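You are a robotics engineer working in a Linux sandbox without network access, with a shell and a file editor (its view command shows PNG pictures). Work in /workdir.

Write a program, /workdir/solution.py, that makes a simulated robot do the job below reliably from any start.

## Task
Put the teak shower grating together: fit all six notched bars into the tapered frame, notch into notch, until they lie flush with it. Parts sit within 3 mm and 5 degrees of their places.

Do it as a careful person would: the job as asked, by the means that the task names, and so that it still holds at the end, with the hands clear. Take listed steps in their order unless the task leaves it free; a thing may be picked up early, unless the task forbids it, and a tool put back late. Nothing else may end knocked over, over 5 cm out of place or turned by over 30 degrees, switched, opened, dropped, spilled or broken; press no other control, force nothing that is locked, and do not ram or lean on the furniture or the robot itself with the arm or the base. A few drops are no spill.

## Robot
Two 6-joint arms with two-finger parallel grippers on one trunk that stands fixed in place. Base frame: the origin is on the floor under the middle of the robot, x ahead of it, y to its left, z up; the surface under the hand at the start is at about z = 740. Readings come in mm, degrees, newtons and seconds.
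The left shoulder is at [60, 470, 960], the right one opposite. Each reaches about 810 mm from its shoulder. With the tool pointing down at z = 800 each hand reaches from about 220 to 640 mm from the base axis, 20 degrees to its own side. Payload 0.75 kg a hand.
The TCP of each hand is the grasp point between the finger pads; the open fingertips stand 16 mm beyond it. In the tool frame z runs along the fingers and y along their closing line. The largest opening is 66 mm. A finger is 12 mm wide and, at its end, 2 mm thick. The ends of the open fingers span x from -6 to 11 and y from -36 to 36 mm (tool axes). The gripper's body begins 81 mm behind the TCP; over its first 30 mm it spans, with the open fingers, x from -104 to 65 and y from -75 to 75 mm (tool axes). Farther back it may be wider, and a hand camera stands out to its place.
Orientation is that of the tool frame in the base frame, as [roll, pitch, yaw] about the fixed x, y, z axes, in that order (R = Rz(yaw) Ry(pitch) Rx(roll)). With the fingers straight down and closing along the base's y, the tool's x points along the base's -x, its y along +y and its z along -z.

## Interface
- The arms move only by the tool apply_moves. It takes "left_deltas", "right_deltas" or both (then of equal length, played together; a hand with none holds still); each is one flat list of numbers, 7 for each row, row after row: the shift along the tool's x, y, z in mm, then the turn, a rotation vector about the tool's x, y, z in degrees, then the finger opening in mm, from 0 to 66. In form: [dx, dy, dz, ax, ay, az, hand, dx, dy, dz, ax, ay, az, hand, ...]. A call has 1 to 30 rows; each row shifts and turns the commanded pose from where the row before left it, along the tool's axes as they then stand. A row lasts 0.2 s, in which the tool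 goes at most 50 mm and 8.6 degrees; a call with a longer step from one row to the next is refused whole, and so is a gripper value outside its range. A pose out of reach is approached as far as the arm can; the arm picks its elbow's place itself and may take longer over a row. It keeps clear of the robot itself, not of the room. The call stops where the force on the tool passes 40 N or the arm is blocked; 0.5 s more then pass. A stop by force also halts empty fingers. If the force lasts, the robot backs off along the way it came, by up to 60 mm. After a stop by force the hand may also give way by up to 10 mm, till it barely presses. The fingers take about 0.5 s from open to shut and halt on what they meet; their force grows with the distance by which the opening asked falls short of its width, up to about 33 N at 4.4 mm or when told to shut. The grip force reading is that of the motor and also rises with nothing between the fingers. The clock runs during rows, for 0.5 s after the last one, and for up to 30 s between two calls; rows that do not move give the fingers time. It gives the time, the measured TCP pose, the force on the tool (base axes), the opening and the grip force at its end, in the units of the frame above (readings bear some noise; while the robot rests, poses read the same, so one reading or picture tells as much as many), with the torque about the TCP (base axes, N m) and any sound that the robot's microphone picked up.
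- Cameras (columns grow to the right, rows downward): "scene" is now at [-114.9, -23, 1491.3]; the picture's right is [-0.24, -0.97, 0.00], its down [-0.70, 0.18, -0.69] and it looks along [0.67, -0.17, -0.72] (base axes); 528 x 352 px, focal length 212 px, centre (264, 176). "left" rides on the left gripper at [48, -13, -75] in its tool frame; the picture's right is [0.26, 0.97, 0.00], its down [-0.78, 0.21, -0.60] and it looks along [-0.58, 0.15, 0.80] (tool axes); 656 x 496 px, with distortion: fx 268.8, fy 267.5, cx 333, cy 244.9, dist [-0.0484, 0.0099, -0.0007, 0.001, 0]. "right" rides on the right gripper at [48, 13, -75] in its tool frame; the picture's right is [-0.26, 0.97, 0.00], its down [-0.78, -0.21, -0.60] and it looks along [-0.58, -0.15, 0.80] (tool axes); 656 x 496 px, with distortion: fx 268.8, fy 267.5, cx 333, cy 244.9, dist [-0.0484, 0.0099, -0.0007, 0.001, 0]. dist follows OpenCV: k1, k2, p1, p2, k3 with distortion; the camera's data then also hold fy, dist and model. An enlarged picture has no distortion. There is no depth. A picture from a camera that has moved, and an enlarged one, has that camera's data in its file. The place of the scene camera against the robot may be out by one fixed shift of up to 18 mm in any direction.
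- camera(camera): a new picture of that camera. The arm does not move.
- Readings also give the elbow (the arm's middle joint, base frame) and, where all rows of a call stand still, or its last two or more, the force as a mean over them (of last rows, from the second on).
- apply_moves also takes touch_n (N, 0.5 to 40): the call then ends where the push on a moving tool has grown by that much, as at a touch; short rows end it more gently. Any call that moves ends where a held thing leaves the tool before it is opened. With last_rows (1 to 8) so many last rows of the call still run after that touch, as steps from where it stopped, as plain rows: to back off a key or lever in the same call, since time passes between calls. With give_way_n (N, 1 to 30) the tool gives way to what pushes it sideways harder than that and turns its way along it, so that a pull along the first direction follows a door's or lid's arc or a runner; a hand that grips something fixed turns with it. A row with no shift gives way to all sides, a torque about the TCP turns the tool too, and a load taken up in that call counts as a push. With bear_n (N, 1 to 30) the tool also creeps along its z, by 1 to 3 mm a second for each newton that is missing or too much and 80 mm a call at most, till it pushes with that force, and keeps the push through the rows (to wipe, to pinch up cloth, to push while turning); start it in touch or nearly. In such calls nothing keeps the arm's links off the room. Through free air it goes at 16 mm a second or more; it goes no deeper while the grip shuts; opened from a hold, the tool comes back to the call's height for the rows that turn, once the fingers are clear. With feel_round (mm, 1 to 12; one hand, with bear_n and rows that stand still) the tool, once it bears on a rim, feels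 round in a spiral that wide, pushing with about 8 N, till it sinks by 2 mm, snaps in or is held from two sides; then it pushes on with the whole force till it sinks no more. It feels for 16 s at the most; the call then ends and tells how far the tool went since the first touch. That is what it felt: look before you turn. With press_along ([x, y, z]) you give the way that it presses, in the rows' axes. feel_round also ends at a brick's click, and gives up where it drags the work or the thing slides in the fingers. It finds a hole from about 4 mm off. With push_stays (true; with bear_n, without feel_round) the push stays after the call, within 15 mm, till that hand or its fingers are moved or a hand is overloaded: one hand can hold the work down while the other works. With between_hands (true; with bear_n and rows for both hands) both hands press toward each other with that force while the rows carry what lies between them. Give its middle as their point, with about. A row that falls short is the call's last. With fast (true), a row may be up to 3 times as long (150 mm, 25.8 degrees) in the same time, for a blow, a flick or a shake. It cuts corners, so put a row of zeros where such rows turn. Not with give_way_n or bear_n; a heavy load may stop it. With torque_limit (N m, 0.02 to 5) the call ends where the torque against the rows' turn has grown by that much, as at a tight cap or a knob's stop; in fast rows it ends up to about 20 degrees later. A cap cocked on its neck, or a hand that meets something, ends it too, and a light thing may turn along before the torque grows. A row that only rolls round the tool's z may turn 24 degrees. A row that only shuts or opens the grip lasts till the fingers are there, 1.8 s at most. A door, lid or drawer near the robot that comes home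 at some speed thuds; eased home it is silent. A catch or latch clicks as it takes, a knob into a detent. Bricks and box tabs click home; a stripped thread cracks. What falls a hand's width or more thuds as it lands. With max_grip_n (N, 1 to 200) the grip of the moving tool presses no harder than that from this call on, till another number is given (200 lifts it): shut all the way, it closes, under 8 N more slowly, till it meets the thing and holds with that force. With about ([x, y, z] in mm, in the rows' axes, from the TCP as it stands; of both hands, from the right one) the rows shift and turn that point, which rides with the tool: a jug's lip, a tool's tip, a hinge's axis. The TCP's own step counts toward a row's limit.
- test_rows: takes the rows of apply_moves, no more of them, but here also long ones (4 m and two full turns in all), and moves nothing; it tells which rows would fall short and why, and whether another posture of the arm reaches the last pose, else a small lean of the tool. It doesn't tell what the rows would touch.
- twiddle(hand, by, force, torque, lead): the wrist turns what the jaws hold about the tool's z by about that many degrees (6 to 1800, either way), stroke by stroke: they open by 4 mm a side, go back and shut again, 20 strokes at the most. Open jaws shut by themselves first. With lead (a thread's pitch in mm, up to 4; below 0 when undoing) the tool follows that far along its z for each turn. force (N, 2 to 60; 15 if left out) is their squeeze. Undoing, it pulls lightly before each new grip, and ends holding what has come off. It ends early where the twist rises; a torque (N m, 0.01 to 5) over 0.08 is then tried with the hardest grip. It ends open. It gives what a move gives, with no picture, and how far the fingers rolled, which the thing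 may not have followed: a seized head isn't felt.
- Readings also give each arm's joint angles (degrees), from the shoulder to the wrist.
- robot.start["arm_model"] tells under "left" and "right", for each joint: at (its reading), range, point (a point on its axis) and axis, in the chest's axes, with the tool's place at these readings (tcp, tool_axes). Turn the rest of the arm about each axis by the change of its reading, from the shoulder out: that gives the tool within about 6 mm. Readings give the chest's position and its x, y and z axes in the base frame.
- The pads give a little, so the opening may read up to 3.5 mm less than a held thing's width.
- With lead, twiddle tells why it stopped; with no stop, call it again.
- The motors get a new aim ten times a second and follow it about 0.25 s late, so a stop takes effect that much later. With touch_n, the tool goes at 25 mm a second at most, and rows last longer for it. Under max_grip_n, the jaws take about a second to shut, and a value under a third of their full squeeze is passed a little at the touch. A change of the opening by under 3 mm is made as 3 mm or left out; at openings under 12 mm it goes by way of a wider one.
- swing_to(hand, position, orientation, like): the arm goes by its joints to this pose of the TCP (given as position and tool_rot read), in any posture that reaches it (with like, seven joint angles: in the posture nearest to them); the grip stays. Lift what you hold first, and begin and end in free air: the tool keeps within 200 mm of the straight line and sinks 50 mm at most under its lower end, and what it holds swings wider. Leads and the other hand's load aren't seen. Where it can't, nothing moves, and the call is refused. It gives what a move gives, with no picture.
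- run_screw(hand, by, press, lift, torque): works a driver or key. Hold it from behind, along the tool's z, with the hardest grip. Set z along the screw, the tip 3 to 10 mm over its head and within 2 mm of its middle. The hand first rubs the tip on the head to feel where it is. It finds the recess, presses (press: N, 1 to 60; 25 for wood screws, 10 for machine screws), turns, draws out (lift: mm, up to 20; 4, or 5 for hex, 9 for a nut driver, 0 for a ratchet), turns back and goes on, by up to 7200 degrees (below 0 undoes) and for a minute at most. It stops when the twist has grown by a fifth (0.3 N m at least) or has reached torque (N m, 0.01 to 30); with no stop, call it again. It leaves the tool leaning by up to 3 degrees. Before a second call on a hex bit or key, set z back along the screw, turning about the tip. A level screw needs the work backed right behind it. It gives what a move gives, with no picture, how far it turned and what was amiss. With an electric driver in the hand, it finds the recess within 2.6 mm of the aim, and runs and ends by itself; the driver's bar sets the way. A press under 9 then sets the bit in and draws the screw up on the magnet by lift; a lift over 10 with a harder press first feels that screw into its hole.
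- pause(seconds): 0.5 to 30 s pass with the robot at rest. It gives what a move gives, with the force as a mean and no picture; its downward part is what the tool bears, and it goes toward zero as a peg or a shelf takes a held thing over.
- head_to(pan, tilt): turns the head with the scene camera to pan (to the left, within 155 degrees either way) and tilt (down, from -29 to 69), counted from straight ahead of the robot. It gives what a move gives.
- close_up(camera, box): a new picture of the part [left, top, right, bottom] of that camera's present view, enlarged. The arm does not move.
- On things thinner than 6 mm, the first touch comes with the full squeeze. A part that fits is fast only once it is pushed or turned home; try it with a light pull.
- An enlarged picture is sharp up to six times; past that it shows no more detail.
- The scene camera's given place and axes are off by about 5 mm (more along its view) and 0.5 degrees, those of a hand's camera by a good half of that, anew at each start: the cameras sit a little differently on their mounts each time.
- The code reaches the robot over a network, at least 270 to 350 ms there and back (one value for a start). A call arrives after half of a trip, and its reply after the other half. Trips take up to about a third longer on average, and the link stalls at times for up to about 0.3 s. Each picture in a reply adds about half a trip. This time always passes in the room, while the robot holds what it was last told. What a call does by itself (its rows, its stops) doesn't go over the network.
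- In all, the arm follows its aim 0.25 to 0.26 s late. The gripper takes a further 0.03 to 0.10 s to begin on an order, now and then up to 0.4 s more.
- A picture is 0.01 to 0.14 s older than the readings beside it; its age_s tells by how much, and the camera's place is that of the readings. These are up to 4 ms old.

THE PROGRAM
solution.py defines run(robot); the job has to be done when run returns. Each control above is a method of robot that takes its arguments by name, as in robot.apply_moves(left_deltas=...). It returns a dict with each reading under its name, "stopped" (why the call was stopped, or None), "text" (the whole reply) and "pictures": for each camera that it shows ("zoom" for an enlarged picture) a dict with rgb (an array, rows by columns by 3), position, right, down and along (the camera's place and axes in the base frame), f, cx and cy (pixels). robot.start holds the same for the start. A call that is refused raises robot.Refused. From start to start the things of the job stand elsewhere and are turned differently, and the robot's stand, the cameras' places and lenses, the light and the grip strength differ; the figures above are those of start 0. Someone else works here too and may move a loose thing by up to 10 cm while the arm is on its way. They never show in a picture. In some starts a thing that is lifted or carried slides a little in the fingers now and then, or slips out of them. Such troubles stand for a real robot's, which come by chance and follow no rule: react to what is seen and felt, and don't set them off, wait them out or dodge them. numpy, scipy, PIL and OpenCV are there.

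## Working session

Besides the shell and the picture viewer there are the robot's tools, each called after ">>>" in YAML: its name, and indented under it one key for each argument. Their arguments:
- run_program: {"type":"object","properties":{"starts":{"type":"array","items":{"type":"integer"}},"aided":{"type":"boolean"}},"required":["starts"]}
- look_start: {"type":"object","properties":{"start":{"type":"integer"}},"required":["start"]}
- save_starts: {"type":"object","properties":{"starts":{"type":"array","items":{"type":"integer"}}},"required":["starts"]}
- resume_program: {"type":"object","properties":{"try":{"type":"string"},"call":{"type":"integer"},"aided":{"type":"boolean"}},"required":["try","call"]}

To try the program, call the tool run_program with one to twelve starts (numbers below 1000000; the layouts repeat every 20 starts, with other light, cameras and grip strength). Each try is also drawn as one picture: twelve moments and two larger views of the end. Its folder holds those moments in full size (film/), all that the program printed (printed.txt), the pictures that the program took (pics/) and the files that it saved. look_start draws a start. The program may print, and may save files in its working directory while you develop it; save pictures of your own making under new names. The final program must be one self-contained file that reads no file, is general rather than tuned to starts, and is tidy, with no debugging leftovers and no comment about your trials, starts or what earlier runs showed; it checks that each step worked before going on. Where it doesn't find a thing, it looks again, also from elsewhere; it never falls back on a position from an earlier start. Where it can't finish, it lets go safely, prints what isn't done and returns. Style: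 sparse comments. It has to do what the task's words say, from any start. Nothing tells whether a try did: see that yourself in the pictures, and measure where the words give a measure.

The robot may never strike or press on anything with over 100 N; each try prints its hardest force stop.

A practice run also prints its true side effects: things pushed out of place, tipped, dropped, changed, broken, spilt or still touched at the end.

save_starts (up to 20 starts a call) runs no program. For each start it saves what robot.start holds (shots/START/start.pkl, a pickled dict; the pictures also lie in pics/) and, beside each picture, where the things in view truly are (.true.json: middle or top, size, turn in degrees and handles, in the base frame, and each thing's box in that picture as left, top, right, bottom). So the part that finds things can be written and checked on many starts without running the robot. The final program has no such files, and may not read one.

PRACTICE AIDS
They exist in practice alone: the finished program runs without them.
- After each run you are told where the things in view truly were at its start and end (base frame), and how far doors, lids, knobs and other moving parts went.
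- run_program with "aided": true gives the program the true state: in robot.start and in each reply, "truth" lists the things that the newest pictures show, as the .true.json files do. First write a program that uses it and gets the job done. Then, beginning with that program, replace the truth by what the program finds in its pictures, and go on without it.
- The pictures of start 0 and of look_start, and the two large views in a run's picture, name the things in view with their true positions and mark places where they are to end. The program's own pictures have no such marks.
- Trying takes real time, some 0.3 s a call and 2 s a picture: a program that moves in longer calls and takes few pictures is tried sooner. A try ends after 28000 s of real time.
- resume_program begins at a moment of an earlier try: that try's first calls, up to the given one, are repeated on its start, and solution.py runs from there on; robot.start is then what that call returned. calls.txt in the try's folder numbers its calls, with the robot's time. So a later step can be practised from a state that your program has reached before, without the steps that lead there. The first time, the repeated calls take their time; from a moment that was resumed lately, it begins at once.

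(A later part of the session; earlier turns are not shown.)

```bash
cd /workdir; grep -h -E 'tipped|^do.* [123] [0-9.]+ [0-9]+ [0-9]+$' runs/018_start1[4-9]/trace.txt runs/017_start1[01]/trace.txt | cut -c1-120 | grep -B1 tipped | grep -v '^--'; echo; grep -E 'in hand|^do' runs/018_start15/trace.txt | tail -12 | cut -c1-110; echo;  grep -E 'trial|^do|Again' runs/018_start17/trace.txt | head -24 | cut -c1-130
```

```text
do move_bar left bearer [-152.49   96.13   -9.73] [ 3.56  8.72 81.74] 3 10.4 19 132
   tipped [ 16.37 344.38 -11.87] -27.29907056710033 [0.  2.2 8.5] 158
do move_bar left bearer [-150.18  201.65  -15.32] [ 0.05  0.09 87.72] 3 8.8 18 311
   tipped [  7.14 343.28 -11.36] -26.856296205981376 [-0.5  0.2  2.7] 335
do move_bar left bearer [  7.36 334.68 -15.05] [0.   0.01 0.25] 1 9.4 0 346
   tipped [  5.49 332.91 -11.4 ] -26.866869266642553 [1.5 0.8 4.4] 368
do move_bar left bearer [  5.41 323.95 -15.05] [ 0.01  0.01 -0.04] 1 8.9 0 379
   tipped [ 35.35 344.07 -11.72] -27.12484221739082 [1.6 0.5 1.5] 399
do move_bar left bearer [-21.68 218.93 -15.03] [  0.01  -0.02 174.96] 3 10.9 6 280
   tipped [ 29.99 332.56 -11.9 ] -27.459743301636905 [2.3 0.1 2.1] 306
do move_bar left bearer [ 31.52 323.69 -15.03] [ 0.01  0.01 -0.2 ] 1 10.7 0 362
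   tipped [-37.28 332.63 -10.72] -26.230607226038796 [-0.2  0.   8.3] 388
do move_bar left bearer [-37.07 323.75 -15.04] [0.01 0.   0.11] 1 11.6 0 397
   tipped [ 43.39 343.22 -11.23] -26.985561507941355 [-2.6  0.9  2.9] 423
do move_bar right bearer [  30.96 -309.29  -15.05] [-0.01  0.01  3.3 ] 3 18.7 12 298
   tipped [ 53.04 206.18 -11.75] -27.259941509034974 [-1.4 -3.4  6.1] 328
do move_bar right bearer [ 53.73 -30.89   8.11] [-22.97 -20.21  98.61] 2 22.2 30 451
   tipped [ 53.92 206.64 -10.34] -26.039052428795827 [-1.6 -3.2  3.8] 475
do move_bar left bearer [ 52.64 198.58 -15.02] [ -0.     0.   166.43] 1 13.8 2 484
   tipped [ 10.72 331.91 -11.57] -27.29413296323778 [ 1.7 -0.6  6.8] 512
do move_bar right short slat [  -2.69 -194.34  -15.1 ] [  0.03   0.15 175.39] 1 1.4 6 666
   tipped [  34.79 -260.16  -10.98] -26.754210645719922 [-1.6  0.3  2.8] 688
do move_bar right short slat [  37.35 -252.48  -15.02] [  0.01  -0.   164.82] 1 1.1 18 697
   tipped [   5.15 -247.33  -11.83] -27.723614596732872 [-2.2  0.7  4.5] 717
do move_bar right medium slat [-69.23 189.97 -15.02] [-0.    0.   15.75] 3 3.2 13 391
   tipped [  29.26 -297.55  -11.65] -27.18735669393731 [-0.4 -2.8  2.4] 415
do move_bar right long slat [   9.15 -311.26  -11.04] [ -1.09  -0.21 111.8 ] 3 0.7 6 366
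   tipped [   7.57 -256.19  -11.16] -26.734178682575276 [24.57  0.07  3.61] [-6.  -0.3  4.5] 386
do move_bar left medium slat [-100.77  253.92  -15.05] [  0.     0.   120.44] 1 8.2 6 383
   tipped [ 87.4  261.96 -12.04] -27.558613183027134 [24.65  0.12  4.71] [-2.6  1.   7.9] 403

do fit_bar right short slat [   1.66 -219.41  -15.25] [-0.19  0.12  0.09] 0 0.0 0 520
   in hand 25.6 4.2 -92 0
do fit_bar right long slat [   2.17 -339.37  -15.53] [-0.08  0.01  0.19] 0 0.9 0 571
   in hand 31.4 6.0 168 0
do fit_bar right long slat [ 108.6  -251.47  -15.  ] [ -0.02  -0.03 105.54] 0 1.0 5 612
   in hand 26.0 2.8 191 0
do move_bar left medium slat [  0.85 274.83 -15.48] [0.05 0.11 0.19] 0 2.3 0 659
do move_bar left medium slat [-22.31 234.28 -15.05] [-0.03  0.01 13.48] 0 2.9 0 686
do fit_bar right medium slat [-88.62 252.11 -15.01] [   0.01   -0.02 -119.86] 0 4.8 6 721
   in hand 31.2 -1.9 -18 0
do fit_bar right medium slat [ 109.47 -251.79  -15.02] [  0.03  -0.02 -90.3 ] 0 2.1 12 773
   in hand -27.1 1.4 -46 0

   trial medium slat 110 0.88 [  0.26 274.13 -15.03] [0.01 0.01 0.06] 0 [ -8. 273.]
   trial short slat 118 0.96 [   0.24 -219.45  -15.02] [-0.02  0.01  0.01] 0 [   0. -219.]
   trial bearer 126 0.93 [ 10.09 214.29 -15.03] [0.02 0.01 0.02] 0 [  8. 213.]
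   trial bearer 125 0.91 [-43.76 353.15 -15.04] [0.01 0.01 2.55] 0 [-44. 351.]
   trial long slat 105 0.81 [   0.26 -339.21  -15.04] [-0.02  0.   -0.07] 0 [ -22. -335.]
   trial bearer 95 0.72 [  65.11 -376.66  -15.  ] [-0.    0.01  1.25] 0 [  38. -367.]
do fit_bar right bearer [  65.11 -376.66  -15.  ] [-0.    0.01  1.25] 0 0.8 10 12
Again: the bearer does not lie as it was seen 15
   trial bearer 97 0.72 [  65.11 -376.62  -15.03] [-0.01  0.01  1.28] 0 [  52. -367.]
do fit_bar right bearer [  65.11 -376.62  -15.03] [-0.01  0.01  1.28] 0 1.5 10 21
Again: the bearer does not lie as it was seen 24
   trial bearer 96 0.73 [  65.04 -376.59  -15.03] [-0.01  0.01  1.28] 0 [  38. -367.]
do fit_bar right bearer [  65.04 -376.59  -15.03] [-0.01  0.01  1.28] 0 2.3 0 30
Again: the bearer does not lie as it was seen 36
   trial bearer 98 0.73 [  65.02 -376.52  -15.  ] [-0.    0.01  1.28] 0 [  38. -367.]
do fit_bar right bearer [  65.02 -376.52  -15.  ] [-0.    0.01  1.28] 0 4.1 1 42
Again DROP bearer 8 15 55
Again: dropped 55
   trial bearer 111 0.82 [  41.13 -252.76  -15.01] [-0.    0.01  0.72] 0 [  42. -249.]
do fit_bar right bearer [  41.13 -252.76  -15.01] [-0.    0.01  0.72] 0 5.1 2 64
Again: the bearer does not lie as it was seen 67
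   trial bearer 131 0.93 [ -12.11 -266.47  -15.03] [-0.03  0.01  0.83] 0 [ -14. -263.]
do fit_bar right bearer [ -12.11 -266.47  -15.03] [-0.03  0.01  0.83] 0 2.2 12 73
do move_bar left bearer [-43.6  352.82 -15.26] [0.07 0.07 2.63] 0 2.5 0 112
```

```bash
cd /workdir && ls && wc -l src/*.py && cat tmp/build.py && python3 tmp/build.py && wc -l solution.py
```

```text
pics
runs
shots
solution.py
src
start0
tmp
  163 src/a_geometry.py
  236 src/b_vision.py
  230 src/c_arm.py
  407 src/d_eyes.py
   45 src/dev.py
  413 src/e_job.py
   34 src/x_drop.py
   19 src/x_survey.py
   17 src/x_topple.py
 1564 total
import sys,glob
src=''.join(open(f).read() for f in sorted(glob.glob('/workdir/src/[a-e]_*.py')))
if len(sys.argv)==1:
    src=''.join(l for l in src.splitlines(True) if not l.rstrip().endswith('# dev'))
else:
    for f in sys.argv[1:]: src+='\n\n'+open('/workdir/src/'+f+'.py').read()
open('/workdir/solution.py','w').write(src)
1440 solution.py
```

```bash
cd /workdir && cat src/a_geometry.py src/b_vision.py
```

```text
"""Fits three bearers and three cross slats into the frame of a teak shower grating.

World axes are the frame's: x toward its narrow end, y to the left, z = 0 at its top.
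A bar's axes sit in its middle, x along it and z through whichever face is on top.
Units are mm, degrees and N.
"""
import copy
import itertools
from collections import namedtuple
from contextlib import suppress

import cv2
import numpy as np
from numpy.lib.stride_tricks import sliding_window_view
from numpy.linalg import inv, norm
from scipy.spatial import cKDTree

RAD = np.pi / 180
FELT = -26.0
BOARD = np.array([166.0, 391.0])
SIDE = 22.0
PITCH = 50.0
TAPER = 0.25
SLAT_X = {'long slat': -PITCH, 'medium slat': 0.0, 'short slat': PITCH}


class Trouble(Exception):
    """A step did not work; the job goes on from a new look."""


def pose(R=np.eye(3), p=(0, 0, 0)):
    T = np.eye(4)
    T[:3, :3], T[:3, 3] = R, p
    return T


def rotation(vector):
    return cv2.Rodrigues(np.asarray(vector, float) * RAD)[0]


def rotation_vector(R):
    w = np.array([R[2, 1] - R[1, 2], R[0, 2] - R[2, 0], R[1, 0] - R[0, 1]]) / 2
    return w / max(norm(w), 1e-12) * np.arctan2(norm(w), (np.trace(R) - 1) / 2) / RAD


def shifted(x=0.0, y=0.0, z=0.0):
    return pose(p=(x, y, z))


def turned(roll=0.0, pitch=0.0, yaw=0.0):
    return pose(rotation([0, 0, yaw]) @ rotation([0, pitch, 0]) @ rotation([roll, 0, 0]))


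def from_axes(axes, position):
    U, _, V = np.linalg.svd(np.array(axes, float).T)
    return pose(U @ V, position)


def apply(T, points):
    return np.asarray(points, float) @ T[:3, :3].T + T[:3, 3]


def wrap(angle):
    return (angle + 180) % 360 - 180


def bearing(vector):
    return np.arctan2(vector[..., 1], vector[..., 0]) / RAD


class Shape:
    """A union of upright four-sided prisms, with samples along its outer edges."""

    def __init__(self, prisms, step):
        up = np.array([0, 0, 1.0])
        normals, limits, corners, samples = [], [], [], []
        for outline, low, high in prisms:
            q = np.array(outline, float)
            if cv2.contourArea(q.astype(np.float32), True) < 0:
                q = q[::-1]
            e = np.roll(q, -1, 0) - q
            n = np.c_[e[:, 1], -e[:, 0], np.zeros(4)] / norm(e, axis=1)[:, None]
            normals.append(np.r_[n, [up, -up]])
            limits.append(np.r_[(n[:, :2] * q).sum(1), high, -low])
            top, foot = np.c_[q, [high] * 4], np.c_[q, [low] * 4]
            corners.append(np.r_[top, foot])
            for i in range(4):
                for a, b, m in ((top[i - 1], top[i], up), (foot[i - 1], foot[i], -up), (foot[i], top[i], n[i])):
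                    length = norm(b - a)
                    count = max(1, int((length - 2) / step))
                    for t in 1 + (np.arange(count) + 0.5) * (length - 2) / count:
                        samples.append((a + t * (b - a) / length, (b - a) / length, n[i - 1], m))
        self.normals, self.limits, self.corners = np.array(normals), np.array(limits), np.array(corners)
        points, along, a, b = np.array(samples).transpose(1, 0, 2)
        keep = ~np.any([self.holds(points + 0.3 * d) for d in (a - b, b - a, a + b)], axis=0)
        self.points, self.along, self.outward = points[keep], along[keep], (a + b)[keep]

    def rotated(self, T):
        shape = copy.copy(self)
        for name in ('normals', 'corners', 'points', 'along', 'outward'):
            setattr(shape, name, apply(T, getattr(self, name)))
        return shape

    def holds(self, points):
        return (self.normals @ points.T < self.limits[..., None]).all(1).any(0)

    def first_hit(self, origin, rays):
        room = (self.limits - self.normals @ origin)[..., None].astype(np.float32)
        rate = (self.normals @ rays.T).astype(np.float32) + 1e-9
        t = room / rate
        enter, leave = np.where(rate < 0, t, -np.inf).max(1), np.where(rate > 0, t, np.inf).min(1)
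        return np.where((enter < leave) & (enter > 0), enter, np.inf).min(0)


def strip(x0, x1, y0, y1, z0, z1, slope0=0.0, slope1=0.0):
    """A prism between the lines y = y0 + slope0 x and y = y1 + slope1 x."""
    return [(x0, y0 + slope0 * x0), (x1, y0 + slope0 * x1), (x1, y1 + slope1 * x1), (x0, y1 + slope1 * x0)], z0, z1


def teeth(end, gap):
    """The four stretches that three notches leave of a length from -end to end."""
    stops = [-end] + [middle + side * gap for middle in (-PITCH, 0, PITCH) for side in (-1, 1)] + [end]
    return list(zip(stops[::2], stops[1::2]))


def frame_shape():
    outer, inner, back, wide, clear, gap, floor = 116.5, 89.1, 100.9, 129.8, 102.4, 11.2, -11.4
    prisms = []
    for s in (1, -1):
        k = -s * TAPER
        prisms.append(strip(s * inner, s * outer, -wide, wide, FELT, floor, TAPER, -TAPER))
        prisms.append(strip(s * back, s * outer, -wide, wide, floor, 0, TAPER, -TAPER))
        for i, (a, b) in enumerate(teeth(wide, gap)):
            prisms.append(strip(s * inner, s * back, a, b, floor, 0, TAPER * (i == 0), -TAPER * (i == 3)))
        prisms.append(strip(-inner, inner, s * clear, s * wide, FELT, floor, k, k))
        prisms += [strip(a, b, s * clear, s * wide, floor, 0, k, k) for a, b in teeth(inner, gap)]
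        prisms += [strip(x - gap, x + gap, s * 114.3 + k * x, s * wide, floor, 0, 0, k) for x in SLAT_X.values()]
    return Shape(prisms, 3)


def board_shape():
    (x, y), top = BOARD, FELT + 8
    prisms = []
    for s in (1, -1):
        prisms.append(strip(s * x, s * (x + 9), -y - 9, y + 9, FELT, top))
        prisms.append(strip(-x, x, s * y, s * (y + 9), FELT, top))
        prisms.append(strip(s * 117, s * 132, -61, 61, FELT, top))
        prisms.append(strip(-42, 41, s * 130.5, s * 146, FELT, top, -s * TAPER, -s * TAPER))
    return Shape(prisms, 6)


def bar_shape(kind):
    """An upright bar; a slat's narrow side is toward y."""
    w, gap, h = 10.85, 11.25, SIDE / 2
    if kind == 'bearer':
        upper = [strip(a, b, -w, w, -0.3, h) for a, b in teeth(100.3, gap)]
        return Shape(upper + [strip(-88.8, 88.8, -w, w, -h, -0.3)], 2)
    shoulder = 102.2 - TAPER * SLAT_X[kind]
    prisms = [strip(-shoulder - 11.7, shoulder + 11.7, -w, w, 0, h)]
    for i, (a, b) in enumerate(teeth(shoulder, gap)):
        da, db = TAPER * w * (i == 0), TAPER * w * (i == 3)
        prisms.append(([(a - da, -w), (b + db, -w), (b - db, w), (a + da, w)], -h, 0))
    return Shape(prisms, 2)


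class Body:
    """A thing whose pose against its parent is uncertain; all bodies share one covariance."""

    def __init__(self, belief, local, spread, parent=None):
        self.belief, self.local, self.parent = belief, local, parent
        self.index = np.arange(6) + 6 * len(belief.bodies)
        belief.bodies.append(self)
        belief.cov = np.pad(belief.cov, (0, 6))
        self.forget(spread)

    def forget(self, spread, cov=0):
        self.belief.cov[self.index] = self.belief.cov[:, self.index] = 0
        self.belief.cov[np.ix_(self.index, self.index)] = cov
        self.loosen(spread)

    def loosen(self, spread):
        self.belief.cov[self.index, self.index] += np.square(spread)

    def cov(self):
        return self.belief.cov[np.ix_(self.index, self.index)]

    def first_hit(self, origin, rays):
        back = inv(self.world())
        return self.shape.first_hit(apply(back, origin), rays @ back[:3, :3].T)

    def world(self):
        return self.local if self.parent is None else self.parent.world() @ self.local

    def nudge(self, change):
        self.local = self.local @ pose(rotation(change[3:]), change[:3])

    def own_screws(self):
        T = self.world()
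        turn = T[:3, :3] * RAD
        return np.block([[T[:3, :3], np.cross(T[:3, 3], turn.T).T], [np.zeros((3, 3)), turn]])

    def screws(self):
        """How the body moves in the world for a change of each unknown."""
        S = np.zeros((6, len(self.belief.cov))) if self.parent is None else self.parent.screws()
        S[:, self.index] = self.own_screws()
        return S


def woodness(rgb):
    """1 on teak and 0 on felt, in shadow too."""
    warmth = np.log((rgb[..., 0] + 8) / (rgb[..., 2] + 8))
    grey = (warmth > -0.15) & (warmth < 0.35) & (rgb[..., 1] > 80) & (rgb[..., 1] < 240)
    base = np.median(warmth[grey]) if grey.sum() > 200 else 0.15
    return np.clip((warmth - base - 0.08) / 0.35, 0, 1).astype(np.float32)


def sample(image, uv):
    flat = uv.reshape(len(uv), -1, 2).astype(np.float32)
    values = cv2.remap(image, flat[..., 0], flat[..., 1], cv2.INTER_LINEAR, borderMode=cv2.BORDER_REPLICATE)
    return values.reshape(uv.shape[:-1] + image.shape[2:])


class View:
    """A picture without distortion, and the camera that took it."""

    def __init__(self, picture, camera):
        self.camera, self.f = camera, picture['f']
        self.centre = np.array([picture['cx'], picture['cy']]) - 0.5
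        self.rgb = cv2.GaussianBlur(picture['rgb'].astype(np.float32), (0, 0), 0.7)
        self.wood = woodness(self.rgb)
        self.size = np.array(self.wood.shape[::-1])
        self.hidden = np.zeros_like(self.wood)

    def depth(self, points):
        return apply(inv(self.camera.world()), points)[..., 2]

    def pixels(self, points):
        q = apply(inv(self.camera.world()), points)
        return q[..., :2] / np.maximum(q[..., 2:], 1e-3) * self.f + self.centre

    def cover(self, hulls, margin):
        mask = np.zeros(self.wood.shape, np.uint8)
        for points in hulls:
            if self.depth(points).min() > 5:
                cv2.fillConvexPoly(mask, cv2.convexHull(np.round(self.pixels(points)).astype(np.int32)), 1)
        return cv2.dilate(mask, np.ones((2 * margin + 1,) * 2, np.uint8)).astype(np.float32)

    def changes(self, earlier):
        """From 0 to 1, how much each pixel differs from an earlier picture of the same view."""
        difference = np.min([norm(self.rgb - np.roll(earlier.rgb, shift, (0, 1)), axis=2)
                             for shift in itertools.product((-1, 0, 1), repeat=2)], axis=0)
        return np.clip((cv2.morphologyEx(difference, cv2.MORPH_CLOSE, np.ones((5, 5))) - 6) / 10, 0, 1)

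    def from_above(self, image, half, height, scale):
        x, y = np.meshgrid(*[np.arange(-h, h + 1e-6, scale) for h in half], indexing='ij')
        points = np.stack([x, y, np.full(x.shape, height)], -1)
        return sample(image, self.pixels(points)), points


class Sight:
    """The edge samples of one body that a view should show."""

    def __init__(self, view, body, others):
        self.view, self.body = view, body
        T, shape, eye = body.world(), body.shape, view.camera.world()[:3, 3]
        points = apply(T, shape.points + 0.2 * shape.outward)
        uv = view.pixels(points)
        keep = np.flatnonzero((view.depth(points) > 30) & (uv > 3).all(1) & (uv < view.size - 4).all(1))
        keep = keep[view.hidden[tuple(np.round(uv[keep, ::-1]).astype(int).T)] == 0]
        rays = points[keep] - eye
        hit = np.min([other.first_hit(eye, rays) for other in {body, *others}], axis=0)
        ground = eye + rays * ((FELT - eye[2]) / np.minimum(rays[:, 2:], -1e-6))
        on_felt = np.isinf(hit) & (abs(ground[:, :2]) < BOARD).all(1)
        in_frame = (abs(ground[:, :2]) < [100, 130]).all(1)
        self.keep, self.on_felt, self.in_frame = keep[hit > 1], on_felt[hit > 1], in_frame[hit > 1]
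        self.outermost = np.isinf(hit[hit > 1])
        self.place()

    def place(self):
        T, shape, view = self.body.world(), self.body.shape, self.view
        self.points = apply(T, shape.points[self.keep])
        self.uv = view.pixels(self.points)
        along, outward = (view.pixels(self.points + 0.2 * d[self.keep] @ T[:3, :3].T) - self.uv
                          for d in (shape.along, shape.outward))
        self.along = along / (norm(along, axis=1, keepdims=True) + 1e-9)
        across = self.along[:, ::-1] * [-1, 1]
        self.across = across * np.where((across * outward).sum(1, keepdims=True) < 0, -1, 1)
        self.grain = np.hypot(0.3, 0.2 * view.f / view.depth(self.points))

    def jacobian(self):
        slope = np.stack([((self.view.pixels(self.points + d) - self.uv) * self.across).sum(1)
                          for d in np.eye(3) * 0.01], 1) / 0.01
        return np.c_[slope, np.cross(self.points, slope)] @ (self.body.screws() - self.view.camera.screws())

    def profile(self, image, offsets):
        line = self.uv[:, None] + offsets[:, None] * self.across[:, None]
        return sum(sample(image, line + d * self.along[:, None]) for d in (-1.2, 0, 1.2)) / 3

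    def contrast(self, offsets):
        profile = self.profile(self.view.rgb, offsets)
        return norm(profile[:, 2:] - profile[:, :-2], axis=2) / 25

    def outline(self, offsets):
        return self.profile(self.view.wood, offsets - 1) - self.profile(self.view.wood, offsets + 1)

    def search(self, reach):
        """Finds each edge: far off by the change from wood to felt, close by through any contrast."""
        near = reach <= 5
        offsets = np.arange(-7, 7.1, 0.5)
        offset, weight = strongest(self.contrast(offsets), offsets[1:-1], reach)
        weight *= near
        if not near.all():
            offsets = np.arange(-int(reach.max()) - 3, int(reach.max()) + 3.1)
            far_offset, far_weight = strongest(self.outline(offsets) * 2, offsets, reach)
            offset = np.where(near, offset, far_offset)
            weight = np.where(near, weight, far_weight * (far_weight > 0.5) * self.on_felt)
        self.found = self.uv + offset[:, None] * self.across
        self.weight = weight * (sample(self.view.hidden, self.found) == 0)
        self.reach = reach

    def matches(self):
        """For each sample, from 0 to 1, how well the picture bears it out."""
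        if not len(self.keep):
            return np.zeros(0)
        offsets = np.arange(-2.5, 2.6, 0.5)
        offset, weight = strongest(self.contrast(offsets), offsets[1:-1], np.full(len(self.keep), 2.0))
        sharp = np.clip(weight * 2.5, 0, 1) * (abs(offset) < 0.6 + self.grain)
        inside, outside = self.profile(self.view.wood, np.array([-2.0, 2.0])).T
        step = np.clip((inside - outside) * 2.5, 0, 1)
        return np.maximum(step * self.on_felt, sharp * (self.in_frame | ~self.on_felt))


def strongest(strength, offsets, reach):
    """Place and height of the best peak in each row, favouring those near the middle."""
    a, b, c = strength[:, :-2], strength[:, 1:-1], strength[:, 2:]
    distance = offsets[1:-1] / reach[:, None]
    merit = b * (b >= a) * (b >= c) * np.exp(-distance ** 2 / 2) * (abs(distance) < 1.5)
    rows, best = np.arange(len(merit)), merit.argmax(1)
    a, b, c = a[rows, best], b[rows, best], c[rows, best]
    fine = np.clip((a - c) / 2 / np.minimum(a - 2 * b + c, -1e-6), -1, 1) * (offsets[1] - offsets[0])
    return offsets[best + 1] + fine, np.minimum(b, 1) * (merit[rows, best] > 0.12)


class Belief:
    """The poses of all bodies, kept true by fitting their edges to pictures."""

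    def __init__(self):
        self.bodies, self.cov = [], np.zeros((0, 0))

    def save(self):
        return [dict(vars(body)) for body in self.bodies], self.cov.copy()

    def restore(self, saved):
        for body, state in zip(self.bodies, saved[0]):
            vars(body).update(state)
        self.cov = saved[1].copy()

    def nudge(self, change):
        for body in self.bodies:
            body.nudge(change[body.index])

    def fit(self, look, first=None):
        """Fits the sights that look() gives and returns them; first is a change to start from."""
        total = np.zeros(len(self.cov)) if first is None else first.copy()
        self.nudge(total)
        information = prior = inv(self.cov)
        sights, moved = [], np.inf
        for limit in (60, 40, 26, 16, 10, 6.5, 4.5, 3, 2):
            if moved > 3:
                sights, moved = [s for s in look() if len(s.keep)], 0
                for s in sights:
                    J = s.jacobian()
                    s.doubt = 3 * np.sqrt((J @ self.cov * J).sum(1))
            if limit > 6.5 and all(s.doubt.max() < limit * 0.65 for s in sights):
                continue
            for s in sights:
                s.search(np.maximum(np.minimum(s.doubt, limit), 2.5 * s.grain + 1))
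            before, slopes = [s.uv for s in sights], [s.jacobian() for s in sights]
            for _ in range(4):
                information, pull = prior.copy(), -prior @ total
                for s, J in zip(sights, slopes):
                    miss = ((s.found - s.uv) * s.across).sum(1)
                    scale = np.maximum(s.reach / 3, s.grain)
                    weight = s.weight / (1 + (miss / scale) ** 2) ** 2 / scale ** 2 / 6
                    information += J.T @ (J * weight[:, None])
                    pull += J.T @ (weight * miss)
                change = np.linalg.solve(information, pull)
                total += change
                self.nudge(change)
                for s in sights:
                    s.place()
            moved += max((abs(s.uv - uv).max() for s, uv in zip(sights, before)), default=0)
        self.cov = inv((information + information.T) / 2)
        return look()


def agreement(sights):
    matches = np.concatenate([s.matches() for s in sights] + [np.zeros(0)])
    return matches.sum() / (len(matches) + 5)
```

```bash
cd /workdir && cat src/c_arm.py && cat src/dev.py src/x_drop.py src/x_topple.py
```

```text
DOWN = pose(np.diag([-1.0, 1, -1]))
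OPEN = 66.0
JOINTS = [0, 1, 3, 4, 5, 6]
# From the shoulder to the wrist with a straight elbow, and from the wrist to the TCP.
REACH, HAND = 606.0, 200.0
STIFFNESS = np.array([4900.0, 4900, 3500, 1700, 1700, 1700])
LAG = np.array([[-0.18, -0.3, -0.35, -0.2, -0.15, -0.25], [0.18, 1.9, 0.6, 0.2, 0.4, 0.25]])
# Finger corners in tool axes, y counted outward from the pad.
BLADE = np.array([(9.3, 0, 14.4), (-0.8, 0, 14.4), (-16.5, 4.3, -30), (9.3, 2.3, 14.4), (15.2, 15.1, -15),
                  (-30, 7, -68), (-30, 32, -68), (20, 27, -40), (20, 4, -50)])
KNUCKLE = np.array([(x, y, z) for x, z in ((20, -34), (28, -40), (31, -48), (15, -66)) for y in (5, 28)])
CUBE = np.array(list(itertools.product((-1, 1), repeat=3)))


class FingerSight(Sight):
    """The dark outline of a hand's own fingers, which tells how its camera is mounted."""

    def __init__(self, view, arm):
        self.view, self.body = view, arm
        self.keep = np.arange(len(arm.shape.points))
        self.on_felt = self.keep >= 0
        self.place()

    def outline(self, offsets):
        inside, outside = (self.profile(self.view.rgb, offsets + d).max(2) + 10 for d in (-1.5, 1.5))
        return np.log(outside / inside) / 2


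class FingerEdges:
    def __init__(self, fingers):
        t = np.linspace(0.1, 0.9, 24)[:, None]
        lines = [(f[a], f[b], out) for f in fingers[:2] for a, b, out in ((1, 2, f[2] - f[4]), (3, 4, f[4] - f[2]))]
        self.points = np.concatenate([a + t * (b - a) for a, b, _ in lines])
        self.along = np.repeat([(b - a) / norm(b - a) for a, b, _ in lines], len(t), 0)
        self.outward = np.repeat([out / norm(out) for _, _, out in lines], len(t), 0)


class Arm(Body):
    """One arm; its unknowns are the errors of its joint readings."""

    def __init__(self, belief, robot, name, base):
        start = robot.start
        model, chest = start['arm_model'][name], np.array(start['chest position'])
        self.robot, self.name = robot, name
        self.zero = self.q = self.looked_at = np.array(model['at'])[JOINTS]
        self.pivots = np.array(model['point'])[JOINTS] + chest
        self.axes = np.array(model['axis'])[JOINTS]
        self.axes /= norm(self.axes, axis=1, keepdims=True)
        self.tool = from_axes(model['tool_axes'], model['tcp'] + chest)
        self.errors = np.zeros(6)
        super().__init__(belief, self.tool, [0.8, 0.8, 1.0, 2.2, 2.2, 2.0], base)
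        self.read(start)
        self.mount = inv(self.kinematics(self.q)[0]) @ camera_pose(start['pictures'][name])
        self.command, self.opening, self.lag = self.q, OPEN, LAG.copy()
        # Rows count from the commanded pose, so it is set to a known one.
        with suppress(robot.Refused):
            self.read(robot.swing_to(hand=name, position=start[name + '_position'],
                                     orientation=start[name + '_tool_rot'], like=start[name + '_joint angles']))
        self.camera = Body(belief, self.mount, [3, 3, 3, 0.35, 0.35, 0.35], self)
        self.held, self.finger_fits, self.push, self.aim, self.shape = None, 0, np.zeros(3), None, None

    def kinematics(self, q):
        """The tool's pose in base axes, and each joint's axis and pivot."""
        T, axes, pivots = np.eye(4), [], []
        for axis, pivot, angle in zip(self.axes, self.pivots, q - self.zero):
            axes.append(T[:3, :3] @ axis)
            pivots.append(T[:3, :3] @ pivot + T[:3, 3])
            R = rotation(axis * angle)
            T = T @ pose(R, pivot - R @ pivot)
        return T @ self.tool, np.array(axes), np.array(pivots)

    def joints_for(self, goal, q):
        for _ in range(40):
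            T, axes, pivots = self.kinematics(q)
            miss = np.r_[goal[:3, 3] - T[:3, 3], rotation_vector(goal[:3, :3] @ T[:3, :3].T)]
            if abs(miss).max() < 1e-3:
                break
            J = np.c_[np.cross(axes, T[:3, 3] - pivots) * RAD, axes].T
            step = np.linalg.solve(J.T @ J + 0.01 * np.eye(6), J.T @ miss)
            q = q + step * min(1, 10 / abs(step).max())
        return q

    def nudge(self, change):
        self.errors = self.errors + change
        self.local = self.kinematics(self.q + self.errors)[0]

    def own_screws(self):
        _, axes, pivots = self.kinematics(self.q + self.errors)
        base = self.parent.world()
        axes = axes @ base[:3, :3].T * RAD
        return np.c_[np.cross(apply(base, pivots), axes), axes].T

    def locate(self, tool):
        self.q = self.joints_for(tool, self.q)
        self.nudge(0)

    def read(self, reply):
        self.q = np.array(reply[self.name + '_joint angles'])[JOINTS]
        self.locate(shifted(*reply[self.name + '_position']) @ turned(*reply[self.name + '_tool_rot']))
        self.gap, self.force = reply[self.name + '_finger_gap'], np.array(reply[self.name + '_ft_force'])

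    def fingers(self):
        return [(part + [0, self.gap / 2, 0]) * [1, side, 1] for part in (BLADE, KNUCKLE) for side in (1, -1)]

    def hulls(self):
        """Point sets whose hulls cover the arm in the scene camera's picture."""
        hand = self.fingers() + [CUBE * [85, 75, 40] + [-20, 0, -121], CUBE * 28 + self.mount[:3, 3] + [5, 0, -15]]
        pivots = apply(self.parent.world(), self.kinematics(self.q + self.errors)[2])
        links = [np.r_[pivots[i] + CUBE * 40, pivots[j] + CUBE * 40] for i, j in ((1, 2), (2, 4), (4, 5))]
        return [apply(self.world(), points) for points in hand] + links

    def posture(self, T):
        """The wrist's distance and bearing from the shoulder, and how far it is twisted and bent."""
        wrist = T[..., :3, 3] - HAND * T[..., :3, 2] - apply(self.parent.world(), self.pivots[1])
        distance, azimuth = norm(wrist, axis=-1), bearing(wrist)
        slope = np.arcsin(wrist[..., 2] / distance) - np.arccos(np.minimum(distance / REACH, 1))
        forearm = np.stack([np.cos(azimuth * RAD), np.sin(azimuth * RAD), np.tan(slope)], -1)
        forearm = (forearm[..., None] * T[..., :3, :3]).sum(-2)
        return distance, azimuth, bearing(-forearm), np.arctan2(norm(forearm[..., :2], axis=-1), forearm[..., 2]) / RAD

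    def strain(self, T):
        """A cost of the tool pose; infinite where the arm should not go."""
        distance, _, twist, bend = self.posture(T)
        cost = (np.maximum(distance - 540, 0) / 25) ** 2 + (twist / 140) ** 4 + (np.maximum(40 - bend, 0) / 9) ** 2
        return np.where((distance < REACH - 20) & (distance > 230) & (abs(twist) < 158) & (bend > 22), cost, np.inf)

    def path(self, start, goal, pace):
        (_, a0, t0, _), (_, a1, t1, _) = self.posture(start), self.posture(goal)
        swing = t1 - t0 + wrap(a1 - a0)
        tilt = rotation_vector(rotation([0, 0, -swing]) @ goal[:3, :3] @ start[:3, :3].T)
        shift = goal[:3, 3] - start[:3, 3]
        count = int(max(norm(shift) / pace, (abs(swing) + norm(tilt)) / min(7, pace / 2))) + 1
        return [pose(rotation([0, 0, swing * t]) @ rotation(tilt * t) @ start[:3, :3], start[:3, 3] + shift * t)
                for t in np.arange(1, count + 1) / count]

    def play(self, commands, **options):
        """Sends joint commands as rows."""
        rows, T = [], self.kinematics(self.command)[0]
        for command in commands:
            goal = self.kinematics(command)[0]
            step = inv(T) @ goal
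            turn = rotation_vector(step[:3, :3])
            count = int(max(norm(step[:3, 3]) / 49, norm(turn) / 8.4)) + 1
            rows += [[*rotation(turn * -i / count) @ step[:3, 3] / count, *turn / count, self.opening]
                     for i in range(count)]
            T = goal
        for i in range(0, len(rows), 30):
            reply = self.robot.apply_moves(**{self.name + '_deltas': np.ravel(rows[i:i + 30]).tolist()}, **options)
            self.read(reply)
            if reply['stopped']:
                self.command = self.q
                raise Trouble(reply['stopped'])
        self.command = commands[-1]

    def plan(self, start, q, lag, goals, pace):
        """Joint angles along the way, and how far each joint will trail its command there."""
        steps, to_base = [], inv(self.parent.world())
        for goal in goals:
            if self.posture(goal)[0] > REACH - 6:
                raise Trouble('a place is out of reach')
            for T in self.path(start, goal, pace):
                new = self.joints_for(to_base @ T, q + self.errors) - self.errors
                lag = np.clip(lag - (new - q) * (self.lag[1] - self.lag[0]) / 0.07, *self.lag)
                steps.append((new, lag))
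                q = new
            start = goal
        self.aim = start, q, lag
        return steps

    def move(self, *goals, pace=35):
        """Moves through free air, then slackens the joints so that they don't creep."""
        before = self.q
        steps = self.plan(self.world(), self.q, np.clip(self.q - self.command, *self.lag), goals, pace)
        commands = [q - lag for q, lag in steps]
        q, lag = steps[-1]
        self.push = np.zeros(3)
        self.play(commands + commands[-1:])
        trailed = self.q - commands[-1]
        for edge in self.lag:
            learn = (lag == edge) & (abs(q - before) > 0.1)
            edge += learn * np.clip(trailed - edge, -0.5, 0.5) * 0.4
        self.lag = np.sort(np.clip(self.lag, LAG - 0.8, LAG + 0.8), axis=0) + [[-0.001], [0.001]]
        self.play([self.q - self.lag.mean(0)])
        self.aim = self.world(), self.q, self.lag.mean(0)

    def press(self, goals, force, pace=2.0, rows=2):
        """Goes on from the last aim in touch, leaning on the work with this force."""
        steps = self.plan(*self.aim, goals, pace)
        steps += [self.aim[1:]] * (rows if goals else rows + 1)
        S = self.own_screws() / RAD
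        give = (S[:3] + np.cross(S[3:].T, self.world()[:3, 3]).T).T / STIFFNESS[:, None]
        pushes = [self.push + (force - self.push) * min(1, (i + 1) / 2) for i in range(len(steps))]
        self.push = np.array(force, float)
        self.play([q - lag + give @ push for (q, lag), push in zip(steps, pushes)])

    def sink(self):
        """Lowers the hand till it touches."""
        steps = self.plan(self.world(), self.q, self.lag.mean(0), [shifted(z=-90) @ self.world()], 4)
        self.play([q - lag for q, lag in steps], touch_n=18)

    def grips(self):
        return SIDE - 5 < self.gap < SIDE + 2

    def holding(self, T):
        """The tool's pose that brings the held bar to this pose."""
        return T @ inv(self.held.local)

    def release(self):
        bar, self.held = self.held, None
        bar.local, bar.parent = bar.world(), None
        return bar

    def miss(self, goal):
        step = inv(goal) @ self.world()
        return max(norm(step[:3, 3]), 4 * norm(rotation_vector(step[:3, :3])))

    def settle(self, goal, within=1.5, tries=3):
        for _ in range(tries):
            if self.miss(goal) > within:
                self.move(goal, pace=12)

    def set_opening(self, opening, rows=3):
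        self.opening = min(float(opening), OPEN)
        self.play([self.command] * rows)


def camera_pose(picture):
    return from_axes([picture['right'], picture['down'], picture['along']], picture['position'])
import pickle as _pickle, time as _time, traceback as _tb
np.set_printoptions(suppress=True, linewidth=200, precision=2)


import builtins as _b, io as _io
_trace = _io.StringIO()


def print(*a):
    _b.print(*a, file=_trace)
    if str(a[0]).startswith(('Traceback', 'calls', 'Not', 'All')):
        _b.print(str(' '.join(map(str, a)))[:600 if 'Trace' in str(a[0]) else 70])


class Logged:
    def __init__(self, robot):
        self._r, self.start, self.Refused, self.log = robot, robot.start, robot.Refused, []
        self.n = 0

    def __getattr__(self, name):
        def call(**kw):
            self.n += 1
            r = getattr(self._r, name)(**kw)
            self.log.append((name, kw, r))
            if r.get('stopped'):
                print('   STOP', self.n, r['stopped'])
            return r
        return call


_run = run


def run(robot):
    lr = Logged(robot)
    t0 = _time.process_time()
    try:
        (experiment if 'experiment' in globals() else _run)(lr)
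    except Exception:
        print(_tb.format_exc())
    finally:
        print('calls', lr.n, 'cpu', round(_time.process_time() - t0))
        open('trace.txt', 'w').write(_trace.getvalue())
        import zlib
        open('log.pkz', 'wb').write(zlib.compress(_pickle.dumps((lr.start, lr.log)), 1))
def experiment(robot):
    job = Job(robot)
    rng = np.random.default_rng(int(abs(robot.start['left_position'][0]) * 10) + SEED)
    count, when = [0], {int(rng.integers(1, 3)), int(rng.integers(4, 6)), int(rng.integers(7, 10)), int(rng.integers(11, 14))}
    carry = job.carry
    def dropping(arm, place):
        count[0] += 1
        if count[0] in when:
            bar = arm.held
            height = job.obstacles(bar)[:, 2].max() + rng.uniform(30, 55)
            lifted = shifted(z=max(0, height - SIDE / 2 - bar.box()[:, 2].min())) @ bar.world()
            steps = arm.plan(arm.world(), arm.q, np.clip(arm.q - arm.command, *arm.lag), [arm.holding(lifted), arm.holding(above(place, height))], 28)
            commands = [q - lag for q, lag in steps]
            k = int(rng.integers(2, max(3, len(commands) * 0.8)))
            rows, T = [], arm.kinematics(arm.command)[0]
            for i, command in enumerate(commands + commands[-1:] * 3):
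                goal = arm.kinematics(command)[0]
                step = inv(T) @ goal
                turn = rotation_vector(step[:3, :3])
                n = int(max(norm(step[:3, 3]) / 49, norm(turn) / 8.4)) + 1
                rows += [[*rotation(turn * -j / n) @ step[:3, 3] / n, *turn / n, 34 if k <= i < k + 3 else 0] for j in range(n)]
                T = goal
            for i in range(0, len(rows), 30):
                arm.read(robot.apply_moves(**{arm.name + '_deltas': np.ravel(rows[i:i + 30]).tolist()}))
            arm.command = commands[-1]
            arm.set_opening(0, 4)
            print('Again DROP', bar.kind, k, len(commands), robot.n)
            raise Trouble('dropped')
        return carry(arm, place)
    job.carry = dropping
    job.work(); print('All' if job.finished else 'Not', job.missing())


SEED = 1
def experiment(robot):
    job = Job(robot)
    job.clear(); job.find_frame(); job.survey()
    def show(bar):
        print('Again', bar.kind, bar.found and bar.world()[:3, 3].round().astype(int).tolist(), bar.roll, round(float(bar.mitre)), robot.n)
    for y, side in ((-340, 1), (334, 1), (-279, -1), (-279, -1)):
        bar = min((b for b in job.bars if b.found), key=lambda b: abs(b.world()[1, 3] - y))
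        try:
            bar.way_up = lambda: side
            cost, arm, choice = job.moving_plan(bar)
            print('force', cost, arm.name, robot.n)
            job.move_bar(bar, arm, choice)
        except Trouble as t:
            print('Again', t)
        del bar.way_up
        job.clear(); job.survey(); show(bar)
    print('All' if job.work() else 'Not')
```

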